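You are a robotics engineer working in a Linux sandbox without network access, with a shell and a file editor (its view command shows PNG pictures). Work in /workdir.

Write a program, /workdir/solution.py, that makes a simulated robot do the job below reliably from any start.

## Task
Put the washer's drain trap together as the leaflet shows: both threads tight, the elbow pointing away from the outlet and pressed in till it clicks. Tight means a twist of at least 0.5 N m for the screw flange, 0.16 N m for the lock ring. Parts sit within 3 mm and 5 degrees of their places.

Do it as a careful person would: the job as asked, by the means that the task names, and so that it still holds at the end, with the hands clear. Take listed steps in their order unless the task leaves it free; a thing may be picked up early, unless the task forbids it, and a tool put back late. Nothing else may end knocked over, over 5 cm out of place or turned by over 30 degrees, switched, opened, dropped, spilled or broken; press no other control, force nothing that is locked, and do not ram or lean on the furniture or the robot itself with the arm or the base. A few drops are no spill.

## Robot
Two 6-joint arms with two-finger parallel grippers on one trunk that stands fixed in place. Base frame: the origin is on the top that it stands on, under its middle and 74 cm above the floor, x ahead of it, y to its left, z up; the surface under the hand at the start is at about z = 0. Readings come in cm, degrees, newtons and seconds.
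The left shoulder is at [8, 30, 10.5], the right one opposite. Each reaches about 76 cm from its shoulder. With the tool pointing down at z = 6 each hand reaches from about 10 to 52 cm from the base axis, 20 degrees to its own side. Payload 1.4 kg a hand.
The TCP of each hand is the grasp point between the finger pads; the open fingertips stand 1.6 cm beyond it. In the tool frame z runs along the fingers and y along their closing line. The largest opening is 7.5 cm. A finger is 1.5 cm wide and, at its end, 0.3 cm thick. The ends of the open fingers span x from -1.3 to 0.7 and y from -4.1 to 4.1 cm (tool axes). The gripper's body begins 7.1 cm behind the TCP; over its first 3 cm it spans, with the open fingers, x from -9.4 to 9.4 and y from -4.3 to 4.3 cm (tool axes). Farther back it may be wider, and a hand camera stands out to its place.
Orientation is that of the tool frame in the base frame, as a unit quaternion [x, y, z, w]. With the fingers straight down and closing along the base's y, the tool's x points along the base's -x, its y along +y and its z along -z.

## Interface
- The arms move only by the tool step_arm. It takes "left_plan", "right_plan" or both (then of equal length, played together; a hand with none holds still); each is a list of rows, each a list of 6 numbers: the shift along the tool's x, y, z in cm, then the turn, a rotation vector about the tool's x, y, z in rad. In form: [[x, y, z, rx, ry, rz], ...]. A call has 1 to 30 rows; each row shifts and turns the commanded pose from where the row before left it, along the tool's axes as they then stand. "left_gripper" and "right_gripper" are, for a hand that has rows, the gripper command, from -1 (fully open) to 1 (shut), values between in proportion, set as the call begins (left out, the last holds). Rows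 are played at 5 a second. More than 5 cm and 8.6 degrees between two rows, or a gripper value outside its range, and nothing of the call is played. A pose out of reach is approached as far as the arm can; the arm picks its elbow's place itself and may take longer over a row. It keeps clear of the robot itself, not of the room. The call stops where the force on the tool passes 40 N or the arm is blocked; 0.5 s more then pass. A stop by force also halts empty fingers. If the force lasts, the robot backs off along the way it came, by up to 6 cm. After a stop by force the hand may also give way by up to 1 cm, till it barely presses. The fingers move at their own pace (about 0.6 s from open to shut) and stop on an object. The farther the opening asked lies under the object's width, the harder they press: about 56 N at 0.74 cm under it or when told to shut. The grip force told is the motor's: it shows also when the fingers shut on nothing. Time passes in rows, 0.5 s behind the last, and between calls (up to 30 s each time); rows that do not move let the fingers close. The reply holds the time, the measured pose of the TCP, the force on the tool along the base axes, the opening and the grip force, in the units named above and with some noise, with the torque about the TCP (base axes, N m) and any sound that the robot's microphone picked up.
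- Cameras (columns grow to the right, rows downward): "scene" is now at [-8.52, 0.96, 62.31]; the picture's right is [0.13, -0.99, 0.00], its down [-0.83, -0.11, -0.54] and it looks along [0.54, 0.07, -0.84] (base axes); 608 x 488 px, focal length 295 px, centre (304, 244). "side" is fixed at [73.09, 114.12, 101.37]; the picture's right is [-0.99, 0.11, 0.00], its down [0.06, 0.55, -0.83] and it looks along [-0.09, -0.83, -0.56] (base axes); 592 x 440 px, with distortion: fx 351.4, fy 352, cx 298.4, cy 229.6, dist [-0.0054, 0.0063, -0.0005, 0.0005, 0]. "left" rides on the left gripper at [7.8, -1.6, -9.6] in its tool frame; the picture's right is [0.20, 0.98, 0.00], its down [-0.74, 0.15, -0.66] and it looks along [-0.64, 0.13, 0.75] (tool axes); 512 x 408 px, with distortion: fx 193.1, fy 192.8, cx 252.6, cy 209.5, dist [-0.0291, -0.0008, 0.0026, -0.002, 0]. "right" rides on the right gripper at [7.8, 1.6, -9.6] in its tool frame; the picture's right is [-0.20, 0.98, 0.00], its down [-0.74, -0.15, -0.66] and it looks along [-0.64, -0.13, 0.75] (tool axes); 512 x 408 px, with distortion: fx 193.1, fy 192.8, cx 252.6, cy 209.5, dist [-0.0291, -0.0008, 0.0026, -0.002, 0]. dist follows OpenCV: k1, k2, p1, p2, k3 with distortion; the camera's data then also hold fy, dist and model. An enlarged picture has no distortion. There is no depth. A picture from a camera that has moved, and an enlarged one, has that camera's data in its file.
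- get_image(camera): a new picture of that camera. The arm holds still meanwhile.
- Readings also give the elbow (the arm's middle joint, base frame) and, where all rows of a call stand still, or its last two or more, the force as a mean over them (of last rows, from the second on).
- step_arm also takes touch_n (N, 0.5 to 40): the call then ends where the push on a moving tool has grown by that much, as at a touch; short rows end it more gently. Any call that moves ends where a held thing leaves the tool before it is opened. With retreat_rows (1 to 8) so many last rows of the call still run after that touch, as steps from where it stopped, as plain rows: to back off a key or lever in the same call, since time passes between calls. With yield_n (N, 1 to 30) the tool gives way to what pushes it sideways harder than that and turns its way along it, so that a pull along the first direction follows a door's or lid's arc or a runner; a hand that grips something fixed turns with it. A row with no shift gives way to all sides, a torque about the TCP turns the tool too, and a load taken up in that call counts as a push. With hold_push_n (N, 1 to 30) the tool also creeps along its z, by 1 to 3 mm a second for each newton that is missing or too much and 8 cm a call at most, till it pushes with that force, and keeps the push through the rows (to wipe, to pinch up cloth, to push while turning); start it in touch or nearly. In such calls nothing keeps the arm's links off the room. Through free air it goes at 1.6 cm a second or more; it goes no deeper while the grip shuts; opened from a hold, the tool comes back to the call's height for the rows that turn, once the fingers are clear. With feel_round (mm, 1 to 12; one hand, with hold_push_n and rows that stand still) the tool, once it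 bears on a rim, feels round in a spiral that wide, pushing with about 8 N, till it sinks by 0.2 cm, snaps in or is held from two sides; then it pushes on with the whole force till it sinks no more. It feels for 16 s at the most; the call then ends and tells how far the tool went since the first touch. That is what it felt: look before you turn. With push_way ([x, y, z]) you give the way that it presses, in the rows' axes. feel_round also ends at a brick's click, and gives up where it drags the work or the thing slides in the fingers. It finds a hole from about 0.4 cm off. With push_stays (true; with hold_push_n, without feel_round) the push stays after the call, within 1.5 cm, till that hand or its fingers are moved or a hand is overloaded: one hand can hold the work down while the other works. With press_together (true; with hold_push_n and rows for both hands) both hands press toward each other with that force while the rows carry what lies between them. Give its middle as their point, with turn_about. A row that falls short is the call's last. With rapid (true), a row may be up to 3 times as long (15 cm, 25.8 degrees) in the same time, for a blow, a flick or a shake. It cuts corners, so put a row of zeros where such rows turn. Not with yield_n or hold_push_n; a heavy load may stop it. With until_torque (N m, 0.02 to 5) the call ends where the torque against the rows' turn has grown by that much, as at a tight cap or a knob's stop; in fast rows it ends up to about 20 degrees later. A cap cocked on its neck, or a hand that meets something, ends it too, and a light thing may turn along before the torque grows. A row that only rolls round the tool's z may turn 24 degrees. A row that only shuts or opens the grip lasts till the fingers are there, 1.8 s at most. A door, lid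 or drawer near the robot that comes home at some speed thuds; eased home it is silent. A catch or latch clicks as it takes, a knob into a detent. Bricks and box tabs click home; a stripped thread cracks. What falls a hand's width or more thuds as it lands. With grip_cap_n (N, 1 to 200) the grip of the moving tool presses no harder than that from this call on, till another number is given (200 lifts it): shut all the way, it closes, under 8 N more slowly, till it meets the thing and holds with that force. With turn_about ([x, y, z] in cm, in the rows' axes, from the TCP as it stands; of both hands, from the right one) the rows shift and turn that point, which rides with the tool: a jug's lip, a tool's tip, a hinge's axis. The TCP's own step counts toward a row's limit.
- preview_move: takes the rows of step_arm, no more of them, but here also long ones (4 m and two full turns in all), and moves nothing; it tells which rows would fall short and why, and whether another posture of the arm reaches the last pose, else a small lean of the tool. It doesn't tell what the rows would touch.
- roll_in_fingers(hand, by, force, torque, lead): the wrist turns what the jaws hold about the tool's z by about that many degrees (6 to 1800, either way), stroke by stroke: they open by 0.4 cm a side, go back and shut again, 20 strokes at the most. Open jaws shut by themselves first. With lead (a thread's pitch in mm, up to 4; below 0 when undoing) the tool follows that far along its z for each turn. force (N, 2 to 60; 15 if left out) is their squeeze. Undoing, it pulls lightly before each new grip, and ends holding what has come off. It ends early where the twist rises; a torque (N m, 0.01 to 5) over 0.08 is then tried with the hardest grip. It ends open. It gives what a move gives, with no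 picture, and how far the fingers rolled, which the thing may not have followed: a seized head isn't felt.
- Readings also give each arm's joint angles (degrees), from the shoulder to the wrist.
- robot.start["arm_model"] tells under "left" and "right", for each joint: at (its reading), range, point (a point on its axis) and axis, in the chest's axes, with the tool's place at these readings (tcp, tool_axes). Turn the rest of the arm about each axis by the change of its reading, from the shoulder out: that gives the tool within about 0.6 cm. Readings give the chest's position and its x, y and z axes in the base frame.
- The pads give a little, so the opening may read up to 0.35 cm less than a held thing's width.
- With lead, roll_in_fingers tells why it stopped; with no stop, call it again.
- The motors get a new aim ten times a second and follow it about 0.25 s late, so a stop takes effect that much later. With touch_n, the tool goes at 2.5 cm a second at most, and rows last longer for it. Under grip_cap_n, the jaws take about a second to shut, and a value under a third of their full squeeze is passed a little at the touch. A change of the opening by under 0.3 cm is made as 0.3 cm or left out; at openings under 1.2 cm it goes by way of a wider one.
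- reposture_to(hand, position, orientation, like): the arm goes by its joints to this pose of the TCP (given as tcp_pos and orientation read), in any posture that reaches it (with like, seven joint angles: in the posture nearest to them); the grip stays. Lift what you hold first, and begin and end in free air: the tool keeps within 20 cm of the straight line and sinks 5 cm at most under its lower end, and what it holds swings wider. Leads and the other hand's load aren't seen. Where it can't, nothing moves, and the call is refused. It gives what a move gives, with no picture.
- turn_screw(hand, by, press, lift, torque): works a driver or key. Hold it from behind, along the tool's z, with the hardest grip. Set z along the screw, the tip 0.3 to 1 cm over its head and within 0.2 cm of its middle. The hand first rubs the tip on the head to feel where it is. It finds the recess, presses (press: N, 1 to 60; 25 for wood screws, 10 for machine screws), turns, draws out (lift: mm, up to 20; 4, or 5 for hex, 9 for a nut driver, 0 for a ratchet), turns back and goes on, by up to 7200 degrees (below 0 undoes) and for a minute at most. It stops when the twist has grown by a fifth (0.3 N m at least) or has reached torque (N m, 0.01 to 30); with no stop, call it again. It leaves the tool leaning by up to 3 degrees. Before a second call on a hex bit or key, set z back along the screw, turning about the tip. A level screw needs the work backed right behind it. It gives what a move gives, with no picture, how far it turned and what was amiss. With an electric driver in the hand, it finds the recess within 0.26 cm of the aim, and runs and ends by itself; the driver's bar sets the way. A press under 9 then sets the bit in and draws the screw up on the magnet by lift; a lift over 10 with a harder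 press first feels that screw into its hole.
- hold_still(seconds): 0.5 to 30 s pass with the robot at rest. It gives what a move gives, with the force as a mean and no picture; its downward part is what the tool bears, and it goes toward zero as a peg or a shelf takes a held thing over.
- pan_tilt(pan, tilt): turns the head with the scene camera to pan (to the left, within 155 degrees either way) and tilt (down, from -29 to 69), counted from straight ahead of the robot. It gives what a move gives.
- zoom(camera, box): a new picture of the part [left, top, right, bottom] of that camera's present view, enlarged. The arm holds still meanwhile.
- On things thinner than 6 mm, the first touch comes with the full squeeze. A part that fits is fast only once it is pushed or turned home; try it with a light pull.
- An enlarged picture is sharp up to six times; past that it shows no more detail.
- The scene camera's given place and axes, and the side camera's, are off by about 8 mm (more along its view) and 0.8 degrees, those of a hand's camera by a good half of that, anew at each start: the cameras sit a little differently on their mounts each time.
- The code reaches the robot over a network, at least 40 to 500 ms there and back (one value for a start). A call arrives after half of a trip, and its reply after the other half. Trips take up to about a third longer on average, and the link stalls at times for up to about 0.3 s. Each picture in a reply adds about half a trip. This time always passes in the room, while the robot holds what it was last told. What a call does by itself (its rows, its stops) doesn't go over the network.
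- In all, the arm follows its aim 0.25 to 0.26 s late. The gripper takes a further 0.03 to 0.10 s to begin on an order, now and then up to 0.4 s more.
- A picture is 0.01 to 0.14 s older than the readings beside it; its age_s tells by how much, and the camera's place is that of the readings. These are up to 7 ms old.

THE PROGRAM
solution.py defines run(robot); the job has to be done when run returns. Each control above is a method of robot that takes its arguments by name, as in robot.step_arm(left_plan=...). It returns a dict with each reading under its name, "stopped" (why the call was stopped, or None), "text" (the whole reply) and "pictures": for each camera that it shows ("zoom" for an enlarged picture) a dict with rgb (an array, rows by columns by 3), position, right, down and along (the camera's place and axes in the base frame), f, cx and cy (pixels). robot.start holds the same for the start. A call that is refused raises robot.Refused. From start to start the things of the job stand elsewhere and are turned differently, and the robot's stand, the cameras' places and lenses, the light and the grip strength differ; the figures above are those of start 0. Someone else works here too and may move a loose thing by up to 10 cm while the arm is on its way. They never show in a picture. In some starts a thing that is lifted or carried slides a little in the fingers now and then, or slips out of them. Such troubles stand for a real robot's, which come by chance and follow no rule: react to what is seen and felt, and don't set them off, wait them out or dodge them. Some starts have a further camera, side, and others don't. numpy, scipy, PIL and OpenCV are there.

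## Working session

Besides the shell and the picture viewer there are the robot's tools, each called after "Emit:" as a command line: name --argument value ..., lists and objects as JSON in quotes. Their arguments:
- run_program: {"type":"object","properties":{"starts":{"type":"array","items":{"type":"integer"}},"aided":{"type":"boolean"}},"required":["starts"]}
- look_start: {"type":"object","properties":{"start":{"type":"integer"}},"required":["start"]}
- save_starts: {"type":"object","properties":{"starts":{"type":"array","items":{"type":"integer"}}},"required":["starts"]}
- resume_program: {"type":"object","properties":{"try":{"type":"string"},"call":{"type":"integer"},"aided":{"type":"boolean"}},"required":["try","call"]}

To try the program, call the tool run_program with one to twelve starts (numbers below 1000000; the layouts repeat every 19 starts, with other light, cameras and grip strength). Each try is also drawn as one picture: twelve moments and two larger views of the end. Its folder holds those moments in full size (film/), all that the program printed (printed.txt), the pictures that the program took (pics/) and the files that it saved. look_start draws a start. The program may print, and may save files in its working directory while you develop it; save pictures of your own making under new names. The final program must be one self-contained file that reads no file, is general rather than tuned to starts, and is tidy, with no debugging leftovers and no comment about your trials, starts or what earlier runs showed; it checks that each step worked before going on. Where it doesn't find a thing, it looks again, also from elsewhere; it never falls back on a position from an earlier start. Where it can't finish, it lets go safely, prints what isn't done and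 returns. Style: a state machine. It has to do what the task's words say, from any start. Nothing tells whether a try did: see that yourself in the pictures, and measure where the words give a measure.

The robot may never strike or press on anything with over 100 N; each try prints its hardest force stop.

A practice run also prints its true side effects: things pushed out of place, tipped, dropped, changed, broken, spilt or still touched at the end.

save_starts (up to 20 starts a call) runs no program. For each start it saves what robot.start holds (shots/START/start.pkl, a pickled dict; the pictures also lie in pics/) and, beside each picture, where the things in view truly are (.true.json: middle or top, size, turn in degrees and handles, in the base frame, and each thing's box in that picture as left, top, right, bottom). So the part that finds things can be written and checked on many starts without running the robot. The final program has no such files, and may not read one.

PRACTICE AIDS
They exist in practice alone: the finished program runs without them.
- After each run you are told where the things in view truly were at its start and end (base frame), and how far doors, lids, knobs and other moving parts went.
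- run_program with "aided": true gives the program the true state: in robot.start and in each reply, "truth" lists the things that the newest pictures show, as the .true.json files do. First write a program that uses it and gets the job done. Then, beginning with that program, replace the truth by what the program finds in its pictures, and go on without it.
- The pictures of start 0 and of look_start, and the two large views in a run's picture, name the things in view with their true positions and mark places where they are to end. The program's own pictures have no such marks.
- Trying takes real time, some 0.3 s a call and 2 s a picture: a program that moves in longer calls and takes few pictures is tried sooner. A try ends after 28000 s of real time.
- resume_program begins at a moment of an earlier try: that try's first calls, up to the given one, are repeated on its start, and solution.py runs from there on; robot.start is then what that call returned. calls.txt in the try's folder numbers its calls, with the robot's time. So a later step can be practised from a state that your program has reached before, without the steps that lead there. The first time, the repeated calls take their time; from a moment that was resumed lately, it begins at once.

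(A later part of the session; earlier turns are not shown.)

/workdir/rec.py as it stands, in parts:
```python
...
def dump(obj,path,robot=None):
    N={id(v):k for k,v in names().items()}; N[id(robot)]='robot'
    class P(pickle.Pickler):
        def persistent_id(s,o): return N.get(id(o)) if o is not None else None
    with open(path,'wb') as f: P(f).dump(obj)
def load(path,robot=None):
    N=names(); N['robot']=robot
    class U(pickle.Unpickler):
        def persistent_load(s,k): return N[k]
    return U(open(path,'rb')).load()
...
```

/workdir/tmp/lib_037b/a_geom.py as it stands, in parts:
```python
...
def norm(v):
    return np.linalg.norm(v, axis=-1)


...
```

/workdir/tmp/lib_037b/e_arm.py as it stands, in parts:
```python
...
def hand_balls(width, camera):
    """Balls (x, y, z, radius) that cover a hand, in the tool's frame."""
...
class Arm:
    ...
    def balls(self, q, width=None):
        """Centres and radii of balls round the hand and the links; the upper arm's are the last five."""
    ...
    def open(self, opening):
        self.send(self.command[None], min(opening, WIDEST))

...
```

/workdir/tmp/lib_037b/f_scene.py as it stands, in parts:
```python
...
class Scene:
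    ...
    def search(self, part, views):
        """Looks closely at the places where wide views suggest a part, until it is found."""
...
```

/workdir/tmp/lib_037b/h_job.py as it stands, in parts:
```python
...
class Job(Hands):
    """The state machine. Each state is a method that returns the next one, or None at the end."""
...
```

```bash
cd /workdir && cat lib/h_job.py
```

```text
from g_hands import *


# --------------------------------------------------------------------------------------------------------------- job

PATIENCE = 12       # setbacks borne with one part
LEAD = .2           # of both threads


def proud(part, T, height):
    """How far the higher side of a part stands above a height, or its axis off the trap's."""
    return max(T[2, 3] - height + norm(part.skin[:, :2]).min() * tilt_of(T), norm(T[:2, 3]) - .1, 4 * tilt_of(T))


class Job(Hands):
    """The state machine. Each state is a method that returns the next one, or None at the end."""

    def __init__(self, robot):
        super().__init__(robot)
        self.grasp, self.yaw, self.ready, self.faults = None, 0., False, []
        self.last = np.zeros(3)     # where the part in work was last known to be
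        self.begin_part()

    def begin_part(self):
        self.setbacks = self.fumbles = self.catches = self.strokes = 0
        self.turned, self.axis = 0., np.zeros(3)
        self.placed = False         # it rests on the trap
        self.fast = False           # its thread is tight, or it has clicked

    @property
    def part(self):
        return PARTS[len(self.built)]

    @property
    def missing(self):
        return [part for part in PARTS if part not in self.poses]

    def step(self, state):
        try:
            return state()
        except (Trouble, self.robot.Refused, np.linalg.LinAlgError) as trouble:
            return self.after(trouble, self.recover if self.ready else self.get_bearings)

    def after(self, setback, state):
        """The state to go on with after a setback."""
        print('Setback: %s.' % setback)
        self.setbacks += 1 if self.ready else 4
        return state if self.setbacks <= PATIENCE else self.give_up

    # -- getting to know the place

    def start(self):
        for arm in self.arms:
            arm.glide(pose(turn(1, -15 * DEG) @ arm.tool[:3, :3], arm.tool[:3, 3] + [-3, 0, 7]), 2.)
        for arm in self.arms:
            self.find_mount(arm)
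        return self.get_bearings

    def get_bearings(self):
        self.sightings = []
        for arm in self.arms:
            arm.stand, arm.errors = np.eye(4), np.zeros(len(ERRORS))
        for arm in self.arms:
            if not self.station_known:
                self.park(self.other(arm))
                self.find_station(arm)
        if not self.station_known:
            raise Trouble('the pot was not found')
        for arm in self.arms:
            self.park(self.other(arm))
            self.learn(arm)
        self.ready, self.setbacks = True, 0
        return self.take_stock

    def take_stock(self):
        self.survey(self.missing)
        return self.pick

    def find_again(self):
        """Looks for the part round where it last was, then everywhere."""
        arm, part, place = self.arm, self.part, self.last * [1, 1, 0]
        self.poses.pop(part, None)
        self.rise(arm)
        self.keep_above = TALLEST
        self.placed = norm(place) < 7 and self.search_trap(arm, part)
        if not self.placed and self.aim(arm, place, 30, 70 * DEG, radius=8, of=[STATION] + PARTS):
            self.search(part, [self.snap(arm, place, 20)])
        if self.missing:
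            self.survey(self.missing)
        self.keep_above = 0.
        if part not in self.poses:
            self.placed = self.search_trap(arm, part)
        if part not in self.poses:
            self.setbacks += 4
            raise Missing('the %s was not found' % part.name)
        return self.check if self.placed else self.pick

    # -- bringing a part to its place

    def pick(self):
        part = self.part
        if part not in self.poses:
            return self.find_again
        self.last = apply(self.poses[part], part.centre)
        self.grasp = self.approach(part, self.grasps(part, self.poses[part]))
        self.seize(self.grasp, part, self.placed)
        self.placed, self.fumbles = False, 0
        self.lift(self.arm)
        self.feel(self.arm)
        return self.carry

    def tool_for(self, height):
        """The tool's pose for the part at a height on the trap's axis; after each catch it aims a little elsewhere."""
        aside = turn(2, 2.4 * self.catches)[:, 0] * min(.05 * self.catches, .13)
        return pose(p=aside + height * Z) @ spin(self.yaw) @ inv(self.arm.hold)

    def carry(self):
        arm, part = self.arm, self.part
        self.yaw = self.yaw_for(arm, part, arm.hold, arm.width)
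        if self.yaw is None:
            return self.after('the %s sits badly in the fingers' % part.name, self.set_down)
        self.travel(arm, arm.joints_for(self.tool_for(part.entry + 2)))
        self.feel(arm)
        self.watch(arm, part.entry)
        self.gauge()
        arm.bias = np.zeros(6)
        return self.align

    def gauge(self):
        """Measures the part in the hand against the trap."""
        arm, part = self.arm, self.part
        T = self.measure(part, [arm.tool @ arm.hold], spread(.2, 2 * DEG))
        if T is None or arm.width < .3:
            raise Missing('the %s is not seen in the fingers' % part.name)
        arm.hold = inv(arm.tool) @ T
        return T

    def align(self):
        """Has the part hover right over its place."""
        arm, part = self.arm, self.part
        height, within = part.entry + .45, .25 if part is CUP else .08
        for attempt in range(6):
            goal = self.tool_for(height) @ arm.hold
            for _ in range(3):
                arm.dip(self.tool_for(height))
                if norm((arm.tool @ arm.hold - goal)[:2, 3]) < within + .02:
                    break
            T = self.gauge()
            if norm((T - goal)[:2, 3]) < within + .02 * (1 + attempt) and tilt_of(T) < (1.5 + .3 * attempt) * DEG:
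                return self.insert
        raise Trouble('the %s could not be lined up' % part.name)

    def insert(self):
        """Lowers the part by stages and sees that it follows."""
        arm, part = self.arm, self.part
        z, more = (arm.tool @ arm.hold)[2, 3], 0.
        for stage in range(6):
            height = max(z - 3.5 if stage else part.entry - .8, part.release - .15)
            goal = self.tool_for(height - more) if stage else shift(z=height - z) @ arm.tool
            arm.glide(goal, .3, arm.hold[:3, 3], touching=True)
            T = self.gauge()
            stuck = stage and z - T[2, 3] < .15
            if tilt_of(T) < 5 * DEG and T[2, 3] < part.release + (.5 if stuck and not part.twist else .25):
                return self.let_go
            if tilt_of(T) > 5 * DEG or stuck:
                break
            z, more = T[2, 3], np.clip(T[2, 3] - height, 0, .4)
        self.lift(arm, 0.)
        self.catches += 1
        return self.after('the %s caught on its way in' % part.name, self.align if self.catches % 5 else self.set_down)

    def let_go(self):
        self.placed, self.turned = True, 0.
        self.release(self.arm, self.arm.tool @ self.arm.hold)
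        return self.withdraw

    def withdraw(self):
        self.last = apply(self.poses[self.part], self.part.centre)
        self.back_off(self.arm, 5.)
        return self.check

    def check(self):
        """Sees how the part sits on the trap, and what is left to do with it."""
        part = self.part
        home = shift(z=part.seat) @ pose(levelled(self.poses[part]))
        if not self.faces(self.other(self.arm), part.entry * Z):
            self.watch(self.arm, part.entry)
        T = self.measure(part, [self.poses[part], home], spread(.2, np.array([2, 2, 4]) * DEG), 1., 2)
        if T is None:
            self.placed = False
            raise Missing('the %s is not seen on the trap' % part.name)
        self.poses[part] = T
        if part is ELBOW and not self.fast and proud(part, T, part.release) < .45:
            return self.point
        if part is ELBOW and self.fast and abs(off_course(T)) > 5 * DEG:
            self.faults.append('the elbow does not point away from the outlet')
        if part.twist and not self.fast and (self.turned > np.pi or proud(part, T, part.release) < .3):
            return self.reach_round
        if part is GASKET and .2 + .03 * self.strokes < proud(part, T, part.seat) < 1.2 and self.strokes < 4:
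            return self.nudge_gasket
        if proud(part, T, part.seat) < (.33 if part is GASKET else .45):
            return self.next_part
        if self.fast:
            self.faults.append('the %s is fast but seems not to be home' % part.name)
            return self.next_part
        self.strokes = 0
        return self.after('the %s is not in its place' % part.name, self.pick)

    def next_part(self):
        part = self.part
        if part is not ELBOW:
            self.poses[part] = shift(z=part.seat)
        self.built.append(part)
        self.begin_part()
        return self.finish if part is PARTS[-1] else self.pick

    def nudge_gasket(self):
        """Pushes a gasket that hangs on the pot's lip from its low side, with the shut fingertips."""
        T, options = self.poses[GASKET], []
        low = unit((T[:3, 2] * 10 + T[:3, 3]) * [1, 1, 0])
        for arm, grip in product(self.arms, GASKET.grips):
            tools = shift(z=GASKET.seat - .5) @ grip.tools
            off = np.abs(wrap(heading_of(apply(tools, grip.centre)) - heading_of(low)))
            tools = pose(p=1.5 * low) @ tools
            costs = grip.costs + cramp(arm, tools) + cramp(arm, shift(z=3.) @ tools) + off / (8 * DEG)
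            options += [(costs[k], arm, tools[k], grip) for k in np.argsort(costs)[:20] if costs[k] < np.inf]
        for _, arm, tool, grip in sorted(options, key=lambda option: option[0]):
            if self.clearance(arm, arm.joints_for(tool[None]), 0., [GASKET], with_other=False) > .2:
                break
        else:
            raise Trouble('no way to push the gasket')
        self.arm, self.strokes = arm, self.strokes + 1
        self.park(self.other(arm))
        arm.shut(10)
        self.travel(arm, arm.joints_for(shift(z=3.) @ tool))
        tool = self.drift(arm, GASKET) @ tool
        arm.glide(shift(z=.4) @ tool, .5)
        arm.settle(tool, grip.centre, .2, .2)
        arm.glide(pose(p=-1.15 * low) @ tool, .3, touching=True)
        arm.glide(tool, .5)
        arm.glide(shift(z=3.) @ tool, opening=WIDEST)
        return self.check

    # -- threads

    @property
    def level(self):
        return max(self.part.release - LEAD * self.turned / (2 * np.pi), self.part.seat)

    def reach_round(self):
        """Puts the open fingers round the threaded part."""
        arm, part, grip = self.arm, self.part, self.part.grips[0]
        self.poses[part] = shift(z=self.level)
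        self.park(self.other(arm))
        pitch, headings = self.sweep(arm, part, self.level)
        self.grasp = Grasp(arm, grip, grip.tool(np.median(headings), pitch))
        arm.open(WIDEST)
        self.approach(part, [self.grasp])
        self.axis = apply(self.drift(arm, part), self.level * Z) - self.level * Z
        arm.glide(pose(p=self.axis) @ self.grasp.over(self.poses[part], .2), .7)
        return self.screw

    def screw(self):
        """Turns the part by one stroke."""
        arm, part, grip = self.arm, self.part, self.part.grips[0]
        if self.turned > 2 * np.pi * (2 + (part.release - part.seat) / LEAD):
            self.turned = 0.
            raise Trouble('the thread of the %s does not take' % part.name)
        pitch, headings = self.sweep(arm, part, self.level)
        centre = pose(p=self.axis + self.level * Z)
        now = headings.mean() + wrap(heading_of(arm.tool[:3, 1]) - np.pi / 2 - headings.mean())
        arm.trace(shift(z=.1) @ centre @ grip.tool(np.linspace(now, headings[0], 14)[1:], pitch))
        arm.settle(centre @ grip.tool(headings[0], pitch), grip.centre, .2, .25, 4)
        arm.shut(part.force)
        if not grip.fits(arm.width):
            raise Trouble('the fingers did not take the %s' % part.name)
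        first = arm.tool
        stopped = self.swivel(headings[1:] - headings[0], self.axis, until_torque=part.twist)
        self.turned -= wrap(twist_to(first, arm.tool, self.axis)[5] + np.pi / 2) - np.pi / 2
        if stopped:
            return self.tighten
        arm.relax()
        arm.open(WIDEST)
        return self.screw

    def swivel(self, angles, axis, **options):
        """Turns the hand about an upright axis."""
        poses = pose(p=axis) @ spin(angles) @ pose(p=-axis) @ self.arm.tool
        return self.arm.trace(poses, touching=True, **options)

    def tighten(self):
        """Leans into the turn and feels whether the thread holds its twist."""
        arm, part = self.arm, self.part
        for _ in range(10):
            arm.lean(spin(-1 * DEG))
            self.fast = arm.reply[arm.side + '_torque'][2] > part.twist + .15
            if self.fast:
                break
        arm.relax()
        arm.open(WIDEST)
        self.poses[part] = shift(z=self.level)
        return self.withdraw if self.fast else self.screw

    # -- the elbow

    def point(self):
        """Turns the elbow in the bush as far toward its heading as one grasp allows."""
        self.strokes += 1
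        if self.strokes > 10:
            return self.give_up
        self.grasp, angles = self.stroke(self.poses[ELBOW])
        self.approach(ELBOW, [self.grasp])
        self.seize(self.grasp, ELBOW, True)
        arm = self.arm
        self.swivel(angles[1:], (arm.tool @ arm.hold)[:3, 3])
        if abs(off_course(arm.tool @ arm.hold)) < 12 * DEG and self.grasp.can_press(arm.q):
            return self.press
        return self.leave_elbow

    def leave_elbow(self):
        heading = heading_of((self.arm.tool @ self.arm.hold)[:3, 0])
        self.release(self.arm, shift(z=ELBOW.seat + .2 * (not self.fast)) @ spin(heading), SPARE)
        return self.withdraw

    def press(self):
        """Sets the elbow's heading by sight, then presses harder and harder until it clicks."""
        arm = self.arm
        self.watch(arm, ELBOW.seat + 4, 45 * DEG)
        for _ in range(6):
            T = self.gauge()
            if abs(off_course(T)) < 1 * DEG:
                break
            self.swivel(off_course(T) * np.array([.5, 1]), T[:3, 3])
        on_axis, arm.clicked, force = apply(arm.hold, 4 * Z), False, 0.
        while not arm.clicked and force < PRESS:
            force += 4
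            if arm.bear(on_axis, force):
                force = 0.
                break
        for share in (.6, .3, 0.):
            arm.bear(on_axis, share * force)
        self.fast = arm.clicked
        return self.leave_elbow

    # -- trouble and the end

    def recover(self):
        """Sees what the hand holds, gets it free and takes the work up again."""
        arm = self.arm
        arm.relax()
        if arm.load:
            self.last = apply(arm.tool @ arm.hold, arm.load.centre)
            if self.placed:
                self.release(arm, arm.tool @ arm.hold)
            elif arm.width < .3:
                arm.load = None
            else:
                self.fumbles += 1
                with suppress(Trouble):
                    self.lift(arm, 1.)
                    self.feel(arm, widely=True)
                return self.carry if self.fumbles < 3 else self.set_down
        if arm.opening < arm.width + .3:
            arm.open(arm.width + 1)
        with suppress(Trouble):
            self.back_off(arm)
        return self.check if self.placed else self.find_again

    def set_down(self):
        """Puts the part on a free spot, to take it anew."""
        arm = self.arm
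        T = self.berth(arm)
        self.park(self.other(arm))
        self.travel(arm, arm.joints_for(shift(z=3.) @ T @ inv(arm.hold)))
        arm.glide(T @ inv(arm.hold), .4, touching=True)
        self.last = apply(T, arm.load.centre)
        self.release(arm, T)
        self.back_off(arm)
        return self.find_again

    def give_up(self):
        self.faults.append('not built in: ' + ', '.join(part.name for part in PARTS[len(self.built):]))
        with suppress(Trouble, self.robot.Refused):
            if self.arm.load and not self.placed:
                self.set_down()
        with suppress(Trouble, self.robot.Refused):
            if self.arm.opening < self.arm.width + .3:
                self.arm.relax()
                self.arm.open(self.arm.width + 1)
                self.arm.load = None
                self.back_off(self.arm)
        return self.finish

    def finish(self):
        for arm in (self.other(self.arm), self.arm):
            with suppress(Trouble, self.robot.Refused):
                self.park(arm)
        print('Not done: %s.' % '; '.join(self.faults) if self.faults else 'The drain trap is put together.')
        return None


def run(robot):
    job = Job(robot)
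    state = job.start
    while state:
        state = job.step(state)
```

```bash
cd /workdir && cat lib/d_things.py lib/a_geom.py; cat harness.py dev_solution.py
```

```text
from c_vision import *


# ------------------------------------------------------------------------------------------------------------ things
# The station's frame has its origin on the table under the pot's axis and its y along the outlet.

BOARD_TOP = .9
BOARD_X, BOARD_Y = (-15.5, 11.5), (-30., 30.)
RAILS = np.array([3.5, 21., 2.1])   # the middle of the top of the gasket's two rails
AWAY = -90 * DEG    # the heading that leads away from the outlet


def post(x, y, radius, top, mark=1.):
    return Placed(Lathe([(0, 0, 0), (radius, 0, 0), (radius, top, mark), (0, top, 0)]), shift(x, y))


def both_sides(a, b):
    return (a, b), (-b, -a)


POT = [Lathe([(0, 2.93, 0), (4.83, 2.93, 1), (4.83, 9.25, 0), (5.7, 9.25, 1), (5.7, 9.8, 1), (4.7, 9.8, .5),
              (4.7, 10.1, 1), (4.43, 10.1, 1), (4.43, 4.6, 0), (3.75, 4.6, 0), (2.97, 3.95, 0), (2.97, 3.5, 0),
              (0, 3.5, 0)]),
       Placed(Lathe([(0, 4.6, 0), (2.4, 4.6, 0), (2.4, 8.6, 1), (0, 8.6, 0)]), pose(turn(0, -90 * DEG), (0, 0, 6.5)))]
STATION = Shape(*POT,
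                block(BOARD_X, BOARD_Y, (0, BOARD_TOP), .5),
                block((-6.5, 6.5), (-7.5, 7.5), (0, 2.9), .5),
                *[block((-6.5, 6.5), ys, (0, 2.8), 1) for ys in both_sides(7.55, 8.7)],
                *[block(xs, (-5, 5), (0, 2.8), 1) for xs in both_sides(6.55, 7.7)],
                *[Placed(block((-6.5, 6.5), ys, (-RAILS[2], 0), 1), pose(p=RAILS)) for ys in both_sides(3, 4.1)],
                post(-12, -5, 1., 2.9), post(6.5, -24.5, 1.58, 2.9))


class Grip:
    """A round stretch that the fingers may take across its axis, the z of `frame`. The fingertips reach `depth` past
    the frame's origin and like to lean by `pitch` from the axis; a wall that is pinched lies `aside` of it."""

    def __init__(self, frame, width, depth, pitch=22, aside=0., step=10):
        self.frame, self.width, self.aside = frame, width, aside
        self.centre = np.array([.07 - .44 * depth, 0, 1.57 - depth])
        headings, pitches = np.meshgrid(np.arange(0, 360, step), pitch + np.arange(-30, 71, 5))
        self.costs = np.abs(pitches.ravel() - pitch) / 10
        self.tools = self.tool(headings.ravel() * DEG, pitches.ravel() * DEG)

    def tool(self, heading, pitch):
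        return self.frame @ spin(heading) @ shift(y=self.aside) @ pose(turn(1, np.pi - pitch)) @ pose(p=-self.centre)

    def fits(self, opening):
        return abs(opening - self.width + .15) < .45


class Part(Shape):
    """A part of the trap. Its frame is upright when it is built in, with the origin under its axis."""

    def __init__(self, name, *solids, rests, grips, force, heights, match=.42, twist=0., **looks):
        super().__init__(*solids, **looks)
        self.name, self.grips, self.force = name, grips, force
        self.entry, self.release, self.seat = heights   # at which it meets the others, is let go, is home
        self.twist = twist                              # N m to which its thread is drawn up
        self.match = match                              # the least score at which it counts as seen
        self.rests = np.array(rests) * DEG              # the tilts at which it lies on a flat top

    def turns(self, rest, step, leans=(0,)):
        """The ways it may lie at one of its rests, `step` apart in heading and leaning on something as told."""
        turns = []
        for lean in np.array(leans) * DEG:
            ways = np.arange(0, 2 * np.pi, 1.05 if self is ELBOW else np.pi if np.sin(rest) > .1 else 9) if lean else [0]
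            for R in (rot(lean * turn(2, way)[:, 0]) @ turn(0, rest) for way in ways):
                same = self is not ELBOW and abs(R[2, 2]) > .999
                turns += list(turn(2, np.arange(0, 2 * np.pi, 9 if same else step)) @ R)
        return turns


CUP = Part('cup',
           Lathe([(0, 0, 0), (2.69, 0, -.6), (2.9, .29, -.6), (2.9, 5.55, -1), (2.85, 5.6, 1), (2.58, 5.6, 1),
                  (2.58, .3, 0), (0, .3, 0)]),
           tint='white', rests=(0, 90, 180), grips=[Grip(shift(z=5.), 5.8, .6)], force=15, heights=(10.1, 3.8, 3.5))
GASKET = Part('gasket',
              Lathe([(4.96, 0, -1), (5.63, 0, -1), (5.7, .07, -1), (5.7, .53, -1), (5.63, .6, -1), (4.96, .6, -1),
                     (4.89, .53, -1), (4.89, .07, -1)]),
              tint='black', plain=True, rests=(0,), force=20, heights=(10.55, 10.5, 9.7),
              grips=[Grip(shift(z=.45), .8, .2, 10, aside) for aside in (5.3, -5.3)])
FLANGE = Part('flange',
              Lathe([(2.01, 0, 0), (4.3, 0, .6), (4.3, 1.25, 0), (5.8, 1.25, 1), (5.8, 1.56, -1), (5.72, 1.64, 1),
                     (2.77, 1.64, 0), (2.77, 3.6, 0), (2.49, 3.6, 0), (2.49, 4.7, -1), (2.39, 4.8, 1), (2.01, 4.8, 1)]),
              tint='cream', match=.33, rests=(0, 180, 136), grips=[Grip(shift(z=3.), 5.5, .6)], force=40,
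              twist=.75, heights=(10.1, 9.5, 9.1))
PIPE = Part('pipe',
            Lathe([(1.62, 0, 0), (1.86, 0, -.6), (1.95, .1, -.6), (1.95, 8.57, 0), (2.38, 8.57, .7), (2.38, 9.34, -1),
                   (2.32, 9.4, .7), (2.04, 9.4, .6), (2.04, 9.06, 0), (1.75, 9.06, -.4), (1.62, 8.85, .4)]),
            tint='blue', rests=(0, 87, 180), grips=[Grip(shift(z=9.), 4.8, .45)], force=20, heights=(13.9, 6.4, 5.35))
BASKET = Part('basket',
              Lathe([(0, 0, 0), (1.31, 0, -.4), (1.48, .39, -.4), (1.5, 3.1, 0), (1.91, 3.1, 1), (1.91, 3.46, 1),
                     (1.28, 3.46, 1), (1.28, .3, 0), (0, .3, 0)]),
              block((-.5, .5), (-.5, .5), (.3, 5.3)),
              tint='green', rests=(0, 79, 135), grips=[Grip(shift(z=3.3), 3.85, .35)], force=25,
              heights=(14.6, 12.6, 11.05))
RING = Part('lock ring',
            Lathe([(2.5, 0, 0), (2.97, .08, -.4), (2.97, 1.64, 0), (2.94, 1.64, 0), (2.36, 3.4, 1), (1.95, 3.4, 1),
                   (1.95, 2.4, .5), (2.5, 2.4, 0)]),
            tint='orange', rests=(0, 90, 180), grips=[Grip(shift(z=1.2), 5.9, .5)], force=25,
            twist=.3, heights=(14.75, 13.6, 13.))
BUSH = Part('bush',
            Lathe([(1.48, 0, -.5), (1.71, 0, -.6), (1.81, .1, -.6), (1.81, 1.45, 0), (2.3, 1.45, -1), (2.3, 2.12, -1),
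                   (2.22, 2.2, 1), (1.65, 2.2, -1), (1.48, 2., 1)]),
            tint='black', rests=(0, 71, 180), force=12, heights=(16.4, 15.55, 14.95),
            grips=[Grip(shift(z=1.95), 1., .3, 22, aside) for aside in (1.8, -1.8)])
HOSE_LEG = pose(turn(1, 90 * DEG), (0, 0, 4.46))
ELBOW = Part('elbow',
             Lathe([(1.1, 0, 1), (1.34, 0, -1), (1.44, .1, -1), (1.44, 1.97, 0), (1.78, 1.97, 1), (1.78, 2.47, .7),
                    (1.52, 2.47, 0), (1.52, 3.16, 0), (1.1, 3.16, 0)]),
             Bend((1.3, 0, 3.16), -X, Z, 1.3, 1.52),
             Placed(Lathe([(1.06, 1.3, 0), (1.52, 1.3, 0), (1.52, 3.8, .5), (1.32, 3.82, 0), (1.32, 4.44, 0),
                           (1.42, 4.44, -1), (1.32, 5.25, 0), (1.42, 5.25, -1), (1.27, 6.03, -1), (1.06, 6.03, 1)]),
                    HOSE_LEG),
             tint='grey', match=.3, rests=(0, 97, -97), force=40, heights=(17.15, 15.6, 15.15),
             grips=[Grip(shift(.5, 0, 4.1), 3.1, .9, step=180), Grip(HOSE_LEG @ shift(z=3.), 3.1, .55, 80, step=5)])
PARTS = [CUP, GASKET, FLANGE, PIPE, BASKET, RING, BUSH, ELBOW]


def hand_shape(width):
    """The gripper in the tool's frame. Of the fingers the contour shows; the rest only hides things."""
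    tip = [(.68, 0, 1.57), (.68, .28, 1.57), (-.55, 0, 1.57), (-.55, .28, 1.57)]
    knee = [(.67, .76, -1.08), (.67, .08, -1.08), (-2.9, .76, -1.08), (-2.9, .1, -1.08)]
    root = [(.69, 2.19, -4.57), (.58, .21, -4.57), (-5.29, .24, -3.8), (-5.29, 2.19, -4.57),
            (.69, 2.29, -7.1), (.58, .21, -7.1), (-6.5, 2.19, -7.1), (-6.5, .21, -7.1)]
    pieces = [(tip + knee, [(0, 1), (0, 2), (1, 4), (0, 5), (2, 7), (1, 3)]), (knee + root, [(0, 4), (1, 5), (3, 6)])]
    fingers = [Hull((np.array(corners) + Y * width / 2) * [1, side, 1], lines)
               for corners, lines in pieces for side in (1, -1)]
    return Shape(*fingers, block((-9.4, -.6), (-width / 2 - 2, width / 2 + 2), (-8.4, -5.5)),
                 block((-9.4, 1), (-4.6, 4.6), (-8.4, -6.9)), block((-7.4, -1.4), (-3, 3), (-20, -8)), plain=True)
import re
from contextlib import suppress
from dataclasses import dataclass
from itertools import compress, product

import cv2
import numpy as np
from numpy.lib.stride_tricks import sliding_window_view
from scipy.optimize import least_squares
from scipy.spatial import ConvexHull
from scipy.spatial.transform import Rotation

# Lengths are in cm, angles in rad, poses are 4 x 4 matrices.
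DEG = np.pi / 180
X, Y, Z = np.eye(3)


# ---------------------------------------------------------------------------------------------------------- geometry

def norm(v):
    return np.linalg.norm(v, axis=-1)


def unit(v):
    v = np.asarray(v, float)
    return v / np.maximum(norm(v), 1e-12)[..., None]


def rot(vector):
    return Rotation.from_rotvec(vector).as_matrix()


def turn(axis, angle):
    """Rotation(s) about axis 0, 1 or 2."""
    angle = np.asarray(angle, float)
    i, j = (axis + 1) % 3, (axis + 2) % 3
    R = np.zeros(angle.shape + (3, 3))
    R[..., axis, axis] = 1
    R[..., i, i] = R[..., j, j] = np.cos(angle)
    R[..., j, i] = np.sin(angle)
    R[..., i, j] = -np.sin(angle)
    return R


def pose(R=np.eye(3), p=(0, 0, 0)):
    T = np.zeros(np.broadcast_shapes(R.shape[:-2], np.shape(p)[:-1]) + (4, 4))
    T[..., :3, :3], T[..., :3, 3], T[..., 3, 3] = R, p, 1
    return T


def shift(x=0., y=0., z=0.):
    return pose(p=np.stack(np.broadcast_arrays(x, y, z), -1))


def spin(angle):
    return pose(turn(2, angle))


def inv(T):
    return np.linalg.inv(T)


def apply(T, points):
    """Points moved by a pose; a stack of poses gives a stack of results."""
    moved = np.asarray(points) @ np.swapaxes(T[..., :3, :3], -1, -2)
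    return moved + (T[..., None, :3, 3] if np.ndim(points) > 1 else T[..., :3, 3])


def nudge(T, twist, pivot):
    """The pose shifted by twist[:3] and turned by twist[3:] about a point of the outer frame."""
    R = rot(twist[3:])
    return pose(R, pivot + twist[:3] - R @ pivot) @ T


def twist_to(A, B, pivot):
    """The twist that nudges pose A to pose B."""
    M = B @ inv(A)
    return np.concatenate([apply(M, pivot) - pivot, Rotation.from_matrix(M[..., :3, :3]).as_rotvec()], -1)


def from_twist(twist):
    return pose(rot(twist[3:]), twist[:3])


def between(A, B, count, pivot):
    """Poses from just after A to B; the pivot, a point that rides along, goes straight."""
    about = apply(A, pivot)
    twist = twist_to(A, B, about)
    return np.array([nudge(A, twist * (k + 1) / count, about) for k in range(count)])


def spread(shifts, turns, axes=np.eye(3)):
    """Covariance of a twist from its deviations along and about the given axes."""
    R = np.kron(np.eye(2), axes)
    return R @ np.diag(np.r_[np.ones(3) * shifts, np.ones(3) * turns] ** 2) @ R.T


def tilt_of(T):
    return np.arccos(np.clip(T[2, 2], -1, 1))


def heading_of(v):
    return np.arctan2(v[..., 1], v[..., 0])


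def wrap(angle):
    return (angle + np.pi) % (2 * np.pi) - np.pi


def levelled(T):
    """The rotation of a pose, tipped the shortest way until its z is upright."""
    return rot(unit(np.cross(T[:3, 2], Z)) * tilt_of(T)) @ T[:3, :3]


def midpoints(count):
    return (np.arange(count) + .5) / count
"dev harness: logs, checkpoints"
import os; os.environ['OMP_NUM_THREADS']='1'
import sys,pickle,time,json,traceback,re; sys.path[:0]=['/workdir/lib','/workdir']
import h_job,g_hands,f_scene,e_arm,c_vision
from h_job import *
import rec,dev
np.set_printoptions(suppress=True,linewidth=200,precision=2)
OUT=[None]; CTX={}
def say(*a): print(*a,file=OUT[0] or sys.stdout,flush=True)
def ps(T): return '(%.2f %.2f %.2f t%.1f@%.0f y%.0f)'%(*T[:3,3],tilt_of(T)/DEG,heading_of(T[:3,2])/DEG,heading_of(levelled(T)[:,0])/DEG)
def calls(): 
    r=CTX.get('robot'); return CTX.get('base',0)+r.i if r else 0
def truth(part):
    r=CTX.get('robot'); t=getattr(r,'__dict__',{}).get('truth',{})
    if rec.TRUE[part.name] not in t or 'trap board' not in t: return ''
    B=np.array(t['trap board']['centre'])*[1,1,0]+[2,0,0]; x=t[rec.TRUE[part.name]]
    return 'TRUE %s t%s y%s'%(np.array(x['centre'])-B,x['tilt'],x['yaw'])
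_send=Arm.send
def send(self,commands,opening=None,**o):
    r=_send(self,commands,opening,**o); R=self.reply; s=self.side
    CTX.setdefault('data',[]).append((s,self.q.copy(),self.pull.copy(),np.r_[R[s+'_wrist_force'],R[s+'_torque']],len(commands),self.chain))
    extra=[l for l in R['text'].split('\n') if not re.match(r'(t:|left_|right_|chest|head|left joints|right joints|truth|stops so far)',l)]
    if CTX.get('verbose',1): say('  #%d %s n%d %s%s tool%s w%.2f g%.0f F%s M%s %s'%(calls(),s[0],len(commands),'' if opening is None else 'open%.1f '%opening,o or '',ps(self.tool),self.width,R[s+'_grasp_force'],np.array(R[s+'_wrist_force']),np.array(R[s+'_torque']),' | '.join(extra)[:400]))
    return r
Arm.send=send
_locate=c_vision.locate
def locate(views,shape,guesses,*a,**k):
    t=time.process_time(); f=_locate(views,shape,guesses,*a,**k); nm=getattr(shape,'name','station')
    say('  #%d fit %s v%d s%.2f e%.0f sh%.2f %s c%s from%s %s'%(calls(),nm,len(views),f.score,f.evidence,f.share,ps(f.pose),apply(f.pose,shape.centre) if nm!='station' else '',ps(guesses[0]),truth(shape) if nm!='station' else ''))
    if CTX.get('draw',1) and (nm!='station' or CTX.get('draw')==2):
        os.makedirs('dbg',exist_ok=True); CTX['n']=CTX.get('n',0)+1
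        for j,v in enumerate(views): cv2.imwrite('dbg/%04d_%03d_%s_%d.jpg'%(calls(),CTX['n'],nm.replace(' ',''),j),dev.draw(v,[(shape,f.pose)]))
    return f
for m in (f_scene,g_hands,h_job): m.locate=locate
def _print(*a):
    say('PRINT',*a); __builtins__['print'](*a) if isinstance(__builtins__,dict) else __builtins__.print(*a)
    if sys.exc_info()[0]: say('   at',' < '.join('%s:%d'%(f.name,f.lineno) for f in traceback.extract_tb(sys.exc_info()[2])[:0:-1]))
h_job.print=_print
def begin(robot,ck=None):
    OUT[0]=open('out.txt','w'); robot=rec.Rec(robot); CTX.update(robot=robot,base=0)
    if ck is None: J=Job(robot); return J,J.start
    keep=robot.start; robot.start=pickle.load(open('/workdir/shots/0/start.pkl','rb')); J=Job(robot); robot.start=keep
    x=rec.load(ck,robot); CTX['base'],K=x[:2]
    for a,b in zip(K.arms,J.arms): a.__dict__={**b.__dict__,**a.__dict__}
    if 'ready' not in K.__dict__: J.ready=True
    J.__dict__.update({k:v for k,v in K.__dict__.items() if v is not None})
    if len(x)==2: return J,J.pick
    robot.truth.update(x[3])
    if J.grasp is not None: J.grasp.grip=min((g for p in PARTS for g in p.grips),key=lambda g:abs(g.width-J.grasp.grip.width)+norm(g.centre-J.grasp.grip.centre)+abs(g.aside-J.grasp.grip.aside))
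    return J,getattr(J,x[2])
def mark(J,state):
    r=CTX['robot']; name=J.part.name.replace(' ','') if len(J.built)<8 else 'end'
    say('== #%d %s %s cpu%.0f wall%.0f t%.0f'%(calls(),name,state.__name__,time.process_time(),time.time()-T0,max(a.reply['t'] for a in J.arms)))
    rec.dump((calls(),J,state.__name__,r.truth),'ck_%04d_%s_%s.pkl'%(calls(),name,state.__name__),r)
T0=time.time()
def drive(J,state,until=lambda J,s:False):
    try:
        while state:
            mark(J,state)
            if until(J,state): break
            state=J.step(state)
    except Exception: say(traceback.format_exc()); print('CRASH')
    return state
def report(J):
    r=CTX['robot']; t=r.truth
    if 'trap board' not in t: return
    B=np.array(t['trap board']['centre'])*[1,1,0]+[2,0,0]
    say('REPORT','; '.join(p.name+(' --' if p not in J.poses else ' %.2f t%d/%d'%(norm(apply(J.poses[p],p.centre)+B-t[rec.TRUE[p.name]]['centre']),tilt_of(J.poses[p])/DEG,t[rec.TRUE[p.name]]['tilt'])) for p in PARTS),'cpu%.0f'%time.process_time())
def end(): CTX['robot'].save(); pickle.dump(CTX.get('data'),open('data.pkl','wb'))
import sys; sys.path.insert(0,'/workdir')
from harness import *
def run(robot):
    J,s=begin(robot)
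    drive(J,s)
    report(J)
    end()
```

```bash
cd /workdir && cat runs/038_start1/solution.py; python - <<'E'
import pickle,re,collections
P=pickle.load(open('runs/038_start1/probe.pkl','rb'))
print(len(P))
c=collections.Counter()
for s,q,lq,g,t in P:
    k=re.sub(r'[\d.]+','#',t); k=re.sub(r'(#, )+','',k)
    c[(s,k[:170])]+=1
for k,v in c.most_common(): print(v,k)
E
```

```text
import sys; sys.path.insert(0,'/workdir')
from harness import *
def run(robot):
    J=Job(robot); L,R=J.arms; rng=np.random.default_rng(1); out=open('out.txt','w'); data=[]
    J.keep_above=0.
    for arm in J.arms: arm.open(5.5)
    for arm in J.arms: J.park(arm)
    t0=time.time()
    for arm,n in ((L,260),(R,200)):
        got=0
        while got<n and time.time()-t0<500:
            a=rng.uniform(-125,40)*DEG; r=rng.uniform(9,24)
            p=L.chain.base*[1,1,0]+[r*np.cos(a),r*np.sin(a),rng.uniform(2,9)]
            T=pose(turn(2,rng.uniform(-np.pi,np.pi))@turn(1,np.pi-rng.uniform(0,50)*DEG)@turn(2,rng.uniform(-np.pi,np.pi)),p)
            q=arm.chain.joints(T)
            if arm.chain.margin(q)<4*DEG: continue
            c,rad=arm.balls(q); oc,orad=L.balls(L.q if arm is R else q)
            g=min((PEDESTAL.gap(c[:-12]-L.base*[1,1,0],50)-rad[:-12]).min(),(norm(c[:-12,None]-oc[-5:])-rad[:-12,None]-orad[-5:]).min())
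            if not -1<g<4.5 or (POLE.gap(c,50)-rad).min()<-1: continue
            via=q.copy(); via[1:4]=[-5*DEG if arm is L else 25*DEG,70*DEG,85*DEG]
            path=np.r_[np.linspace(arm.q,via,9)[1:],np.linspace(via,q,9)[1:]]
            poses=np.concatenate([[arm.command],arm.chain.tool(path)])
            rows=twist_to(np.eye(4),inv(poses[:-1])@poses[1:],np.zeros(3))
            try: rep=robot.preview_move(**{arm.side+'_plan':rows.round(5).tolist()})
            except robot.Refused as e: print('refused',e,file=out); continue
            got+=1; data.append((arm.side,q,L.q.copy(),g,rep['text']))
            print(arm.side,round(g,1),(q/DEG).round(),rep['text'][:600].replace('\n',' | '),[k for k in rep] if got==1 else '',file=out,flush=True)
    pickle.dump(data,open('probe.pkl','wb'))
460
179 ('left', 'every row is in reach')
158 ('right', 'every row is in reach')
39 ('left', "left hand would fall short: row # (row #: the arm would meet the robot's body; short by # cm and # degrees; no clear posture reaches the last pose from here; it does with")
24 ('left', "left hand would fall short: row # (row #: the arm would meet the robot's body; short by # cm and # degrees; another posture of the arm reaches the last pose)")
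18 ('left', "left hand would fall short: row # (row #: the arm would meet the robot's body; short by # cm and # degrees; no clear posture reaches the last pose from here)")
17 ('right', "right hand would fall short: row # (row #: the arm would meet the robot's body; short by # cm and # degrees; no clear posture reaches the last pose from here)")
12 ('right', "right hand would fall short: row # (row #: the arm would meet the robot's body; short by # cm and # degrees; no clear posture reaches the last pose from here; it does wit")
11 ('right', 'right hand would fall short: row # (row #: the arm would meet the other arm; short by # cm and # degrees; no clear posture reaches the last pose from here; it does with t')
2 ('right', "right hand would fall short: row # (row #: the arm would meet the robot's body; short by # cm and # degrees; another posture of the arm reaches the last pose)")
```

```bash
cd /workdir && cat > tmp/probe1.py <<'E'
import sys; sys.path[:0]=['/workdir/lib','/workdir']
import pickle,re
from h_job import *
np.set_printoptions(suppress=True,linewidth=200,precision=1)
class Rb:
    start=pickle.load(open('/workdir/shots/1/start.pkl','rb'))
J=Job(Rb); L,R=J.arms
P=pickle.load(open('runs/038_start1/probe.pkl','rb'))
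rows=[]
for s,q,lq,g,t in P:
    arm=L if s=='left' else R
    c,rad=arm.balls(q,5.5); oc,orad=L.balls(lq if arm is R else q,5.5)
    hand=slice(0,-12)
    ped=(PEDESTAL.gap(c[hand]-L.base*[1,1,0],50)-rad[hand]); up=(norm(c[hand][:,None]-oc[-5:])-rad[hand][:,None]-orad[-5:])
    pole=(POLE.gap(c,50)-rad)
    m=re.search(r'row ([\d, ]+) \(.*meet (the robot|the other).*short by ([\d.]+) cm',t)
    bad=bool(m) and '16' in m.group(1)
    k=ped.argmin(); k2=np.unravel_index(up.argmin(),up.shape)
    rows.append((s,bad,m.group(2) if m else '',float(m.group(3)) if m else 0,ped.min(),up.min(),pole.min(),k,c[k]-L.base*[1,1,0],k2,m.group(1) if m else ''))
pickle.dump(rows,open('tmp/probe_rows.pkl','wb'))
hb=hand_balls(5.5,L.mount[:3,3])
for s in ('left','right'):
    for lo in np.arange(-1,4.5,.5):
        sel=[r for r in rows if r[0]==s and lo<=min(r[4],r[5])<lo+.5]
        print(s,lo,len(sel),'bad',sum(r[1] for r in sel),'ped-limited',sum(r[4]<r[5] for r in sel),sum(r[1] and r[4]<r[5] for r in sel))
for r in sorted(rows,key=lambda r:-min(r[4],r[5])):
    if r[1] and min(r[4],r[5])>1.2: print(r[0],r[2],r[3],'ped %.1f up %.1f pole %.1f'%r[4:7],hb[r[7]],r[8],hb[r[9][0]],r[9][1],r[10])
E
python tmp/probe1.py
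```

```text
left -1.0 18 bad 12 ped-limited 8 7
left -0.5 18 bad 10 ped-limited 4 3
left 0.0 28 bad 13 ped-limited 6 4
left 0.5 16 bad 4 ped-limited 3 1
left 1.0 23 bad 9 ped-limited 6 3
left 1.5 23 bad 7 ped-limited 7 3
left 2.0 32 bad 7 ped-limited 15 4
left 2.5 23 bad 3 ped-limited 9 2
left 3.0 26 bad 7 ped-limited 15 6
left 3.5 27 bad 5 ped-limited 15 4
left 4.0 26 bad 2 ped-limited 12 2
right -1.0 10 bad 7 ped-limited 7 5
right -0.5 13 bad 7 ped-limited 11 7
right 0.0 15 bad 8 ped-limited 12 5
right 0.5 12 bad 5 ped-limited 11 5
right 1.0 18 bad 3 ped-limited 13 3
right 1.5 23 bad 5 ped-limited 20 5
right 2.0 14 bad 1 ped-limited 13 1
right 2.5 14 bad 4 ped-limited 12 4
right 3.0 31 bad 0 ped-limited 25 0
right 3.5 29 bad 0 ped-limited 27 0
right 4.0 21 bad 1 ped-limited 20 1
right the robot 9.1 ped 4.2 up 4.9 pole 0.9 [ 0.5 -2.9  1.4  0.1] [ -9.3 -11.2   0.6] [  8.5  -1.7 -10.4   2. ] 2 8, 9, 10, 11, 12, 13, 14, 15, 16
left the robot 8.4 ped 4.1 up 4.3 pole 1.1 [-0.5  2.9  1.4  0.1] [ -5.4 -14.    5.3] [  8.5  -1.7 -10.4   2. ] 1 8, 9, 10, 11, 12, 13, 14, 15, 16
left the robot 1.8 ped 4.1 up 5.5 pole 0.2 [-0.1  3.6 -3.2  0.8] [ -0.2 -15.9   5.7] [  8.5  -1.7 -10.4   2. ] 0 11, 12, 13, 14, 15, 16
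left the robot 0.6 ped 4.6 up 3.8 pole 0.9 [-0.4  3.9 -4.7  1.1] [-5.3 -9.9 13.9] [-2.   3.6 -3.2  0.8] 0 8, 9, 10, 11, 12, 13, 14, 15, 16
left the robot 1.0 ped 3.7 up 5.1 pole -0.0 [-0.1 -3.6 -3.2  0.8] [  0.9 -15.3   5.6] [  8.5  -1.7 -10.4   2. ] 0 9, 10, 11, 12, 13, 14, 15, 16
left the robot 2.6 ped 3.7 up 4.5 pole 0.3 [ 0.4 -3.  -0.1  0.3] [  1.6 -15.    4.8] [  8.5  -1.7 -10.4   2. ] 1 11, 12, 13, 14, 15, 16
left the robot 1.0 ped 3.7 up 5.1 pole 1.9 [ 0.3  3.1 -1.   0.4] [ -6.8 -15.1   5.1] [  8.5  -1.7 -10.4   2. ] 0 7, 8, 9, 10, 11, 12, 13, 14, 15, 16
left the robot 3.7 ped 3.7 up 4.0 pole 2.8 [-0.7  3.  -0.1  0.3] [  3.2 -14.9   4.9] [-5.7  3.9 -6.5  1.4] 0 13, 14, 15, 16
left the robot 6.8 ped 3.5 up 6.0 pole 0.3 [-0.1  3.6 -3.2  0.8] [ -8.1 -15.2   5.3] [ -4.4   0.  -13.5   3.4] 0 8, 9, 10, 11, 12, 13, 14, 15, 16
left the robot 2.9 ped 3.4 up 8.5 pole -0.5 [-0.4  3.9 -4.7  1.1] [ -0.8 -15.5   4.7] [-0.4  3.9 -6.5  1.4] 0 14, 15, 16
left the robot 3.2 ped 3.4 up 5.3 pole 1.0 [0.  2.9 1.4 0.1] [ -2.9 -14.1   4.5] [  8.5  -1.7 -10.4   2. ] 1 8, 9, 10, 11, 12, 13, 14, 15, 16
left the robot 3.2 ped 3.3 up 5.6 pole -0.7 [0.5 2.9 1.4 0.1] [ -1.8 -12.3   4.5] [-0.4  3.9 -4.7  1.1] 0 8, 9, 10, 11, 12, 13, 14, 15, 16
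left the robot 7.1 ped 3.4 up 3.3 pole 2.3 [  8.5  -1.7 -10.4   2. ] [ -1.  -10.7  15. ] [  8.5  -1.7 -10.4   2. ] 0 8, 9, 10, 11, 12, 13, 14, 15, 16
left the robot 2.6 ped 3.2 up 6.2 pole 0.6 [0.5 2.9 1.4 0.1] [ -3.  -13.4   4.4] [-0.4  3.9 -4.7  1.1] 0 8, 9, 10, 11, 12, 13, 14, 15, 16
left the robot 1.2 ped 3.1 up 6.5 pole -0.4 [0.5 2.9 1.4 0.1] [ -2.  -13.    4.2] [-0.4  3.9 -4.7  1.1] 0 8, 9, 10, 11, 12, 13, 14, 15, 16
right the robot 0.6 ped 2.9 up 6.0 pole 1.3 [ 0.5 -2.9  1.4  0.1] [  0.9 -14.1   2.1] [-0.1  3.6 -3.2  0.8] 0 14, 15, 16
right the robot 1.2 ped 2.8 up 5.4 pole -0.9 [-8.4  3.9 -6.5  1.4] [-1.4 -9.6  6.8] [-8.4  3.9 -6.5  1.4] 0 16
left the robot 7.8 ped 3.2 up 2.6 pole 1.5 [  8.5  -1.7 -10.4   2. ] [-9.  -5.7  8.8] [  8.5  -1.7 -10.4   2. ] 0 8, 9, 10, 11, 12, 13, 14, 15, 16
right the robot 1.3 ped 2.6 up 6.8 pole 6.1 [-0.5  2.9  1.4  0.1] [ 4.6 -9.2  3.8] [-0.1  3.6 -3.2  0.8] 0 16
left the robot 7.3 ped 2.6 up 5.3 pole 2.3 [ 0.5 -2.9  1.4  0.1] [ -7.8 -13.5   2.6] [  8.5  -1.7 -10.4   2. ] 0 8, 9, 10, 11, 12, 13, 14, 15, 16
right the robot 0.8 ped 2.6 up 3.7 pole -0.1 [-2.7  3.9 -4.7  1.1] [ 2.3 -8.9 12.3] [-0.4  3.9 -6.5  1.4] 1 16
left the robot 1.1 ped 2.5 up 3.2 pole 3.9 [-0.5 -2.9  1.4  0.1] [  0.8 -10.7   3.7] [-0.4 -3.9 -4.7  1.1] 0 11, 12, 13, 14, 15, 16
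left the robot 5.1 ped 2.4 up 5.6 pole 1.4 [-0.5 -2.9  1.4  0.1] [ -1.3 -13.1   3.6] [-0.4 -3.9 -4.7  1.1] 0 8, 9, 10, 11, 12, 13, 14, 15, 16
left the robot 6.5 ped 2.4 up 4.8 pole -0.9 [-0.5 -2.9  1.4  0.1] [ -3.3 -13.6   3.4] [  8.5  -1.7 -10.4   2. ] 1 8, 9, 10, 11, 12, 13, 14, 15, 16
left the robot 0.4 ped 3.2 up 2.3 pole 5.3 [-0.4  3.9 -6.5  1.4] [ -1.4 -10.   11.8] [-3.1  3.9 -6.5  1.4] 0 16
left the robot 6.4 ped 2.2 up 2.5 pole 1.9 [-0.5 -2.9  1.4  0.1] [  0.5 -10.6   3.3] [-0.4 -3.9 -6.5  1.4] 0 8, 9, 10, 11, 12, 13, 14, 15, 16
left the robot 6.1 ped 3.1 up 2.1 pole 5.5 [-3.1 -3.9 -6.5  1.4] [-3.  -9.5 11.9] [-3.1 -3.9 -6.5  1.4] 0 8, 9, 10, 11, 12, 13, 14, 15, 16
right the robot 0.4 ped 2.1 up 7.2 pole 1.0 [-0.5  2.9  1.4  0.1] [ -4.6 -10.9   3.3] [-8.4  3.9 -6.5  1.4] 0 16
left the robot 1.1 ped 2.0 up 7.0 pole -0.3 [0.5 2.9 1.4 0.1] [ -5.9 -10.6   3.2] [-0.1  3.6 -3.2  0.8] 0 7, 8, 9, 10, 11, 12, 13, 14, 15, 16
left the robot 5.1 ped 2.8 up 2.0 pole 3.3 [-8.4 -3.9 -6.5  1.4] [-1.3 -9.6  8.4] [-8.4 -3.2 -7.7  1.4] 0 8, 9, 10, 11, 12, 13, 14, 15, 16
left the robot 0.8 ped 2.7 up 2.0 pole 8.9 [-0.4 -3.9 -6.5  1.4] [ 6.8  6.8 10.1] [-0.4 -3.2 -7.7  1.4] 0 16
right the robot 0.8 ped 1.9 up 3.3 pole -0.7 [0.5 2.9 1.4 0.1] [ 0.6 -7.6  5.8] [  8.5  -1.7 -10.4   2. ] 2 13, 14, 15, 16
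left the robot 1.0 ped 1.8 up 2.1 pole 4.1 [0.5 3.  0.7 0.2] [ -2.4 -13.1   2.9] [-0.4  3.2 -7.7  1.4] 0 16
right the robot 0.9 ped 1.8 up 6.2 pole -0.9 [0.5 2.9 1.4 0.1] [  5.3 -13.    1.6] [ 0.5 -3.   0.7  0.2] 0 14, 15, 16
left the robot 5.1 ped 2.2 up 1.7 pole 3.1 [  8.5  -1.7 -10.4   2. ] [ 3.4 -7.6 17.1] [  8.5  -1.7 -10.4   2. ] 1 8, 9, 10, 11, 12, 13, 14, 15, 16
right the robot 1.5 ped 1.7 up 2.4 pole -0.7 [-8.4  3.9 -6.5  1.4] [ 4.4 -7.4 10.2] [-8.4  3.9 -6.5  1.4] 0 8, 9, 10, 11, 16
left the robot 3.8 ped 2.1 up 1.7 pole 0.7 [  8.5  -1.7 -10.4   2. ] [-7.  -6.5 12.8] [  8.5  -1.7 -10.4   2. ] 0 8, 9, 10, 11, 12, 13, 14, 15, 16
right the robot 1.8 ped 1.7 up 2.5 pole 0.3 [-5.   3.9 -4.7  1.1] [ 2.3 -7.9 10.4] [-8.4  3.9 -6.5  1.4] 0 16
right the robot 1.4 ped 1.6 up 4.1 pole 0.0 [ 0.5 -2.9  1.4  0.1] [-5.7 -9.4  2.8] [-5.7 -3.9 -6.5  1.4] 1 16
left the robot 6.9 ped 2.7 up 1.6 pole 6.0 [-0.4  3.9 -6.5  1.4] [-2.4 -9.2 12. ] [-0.4  3.9 -4.7  1.1] 0 8, 9, 10, 11, 12, 13, 14, 15, 16
left the robot 0.4 ped 1.6 up 2.2 pole -0.1 [0.5 2.9 1.4 0.1] [ -1.1 -12.7   2.7] [  8.5  -1.7 -10.4   2. ] 1 15, 16
left the robot 1.1 ped 1.5 up 3.1 pole 14.7 [-8.4  3.9 -6.5  1.4] [4.5 8.6 3.9] [ -4.4   0.  -13.5   3.4] 0 16
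left the robot 0.5 ped 2.0 up 1.5 pole 1.2 [  8.5  -1.7 -10.4   2. ] [-4.4 -8.4 13.6] [  8.5  -1.7 -10.4   2. ] 0 7, 8, 9, 10, 11, 12, 13, 14, 15, 16
left the robot 0.8 ped 1.4 up 2.1 pole 3.4 [  8.5  -1.7 -10.4   2. ] [-6.9 -4.3 16.2] [  8.5  -1.7 -10.4   2. ] 1 16
right the robot 0.9 ped 1.4 up 3.8 pole 0.5 [0.5 2.9 1.4 0.1] [ 4.6 -7.2  2.5] [-2.7  3.9 -4.7  1.1] 0 15, 16
left the robot 2.4 ped 1.4 up 1.3 pole 7.1 [-8.4  3.9 -6.5  1.4] [3.1 7.7 5.6] [ -4.4   0.  -13.5   3.4] 0 16
left the robot 2.1 ped 2.2 up 1.3 pole 7.4 [0.5 2.9 1.4 0.1] [-0.5 -7.8  6.2] [  8.5  -1.7 -10.4   2. ] 2 16
right the robot 0.3 ped 1.3 up 1.5 pole 2.2 [-2.7  3.9 -4.7  1.1] [ 4.1 -6.8 10.7] [-5.   3.9 -4.7  1.1] 0 14, 15, 16
left the robot 1.5 ped 2.1 up 1.2 pole 6.0 [-0.4  3.2 -7.7  1.4] [-2.3 -8.7 12.5] [-0.4  3.9 -6.5  1.4] 0 8, 9, 10, 11, 12, 13, 14, 15, 16
```

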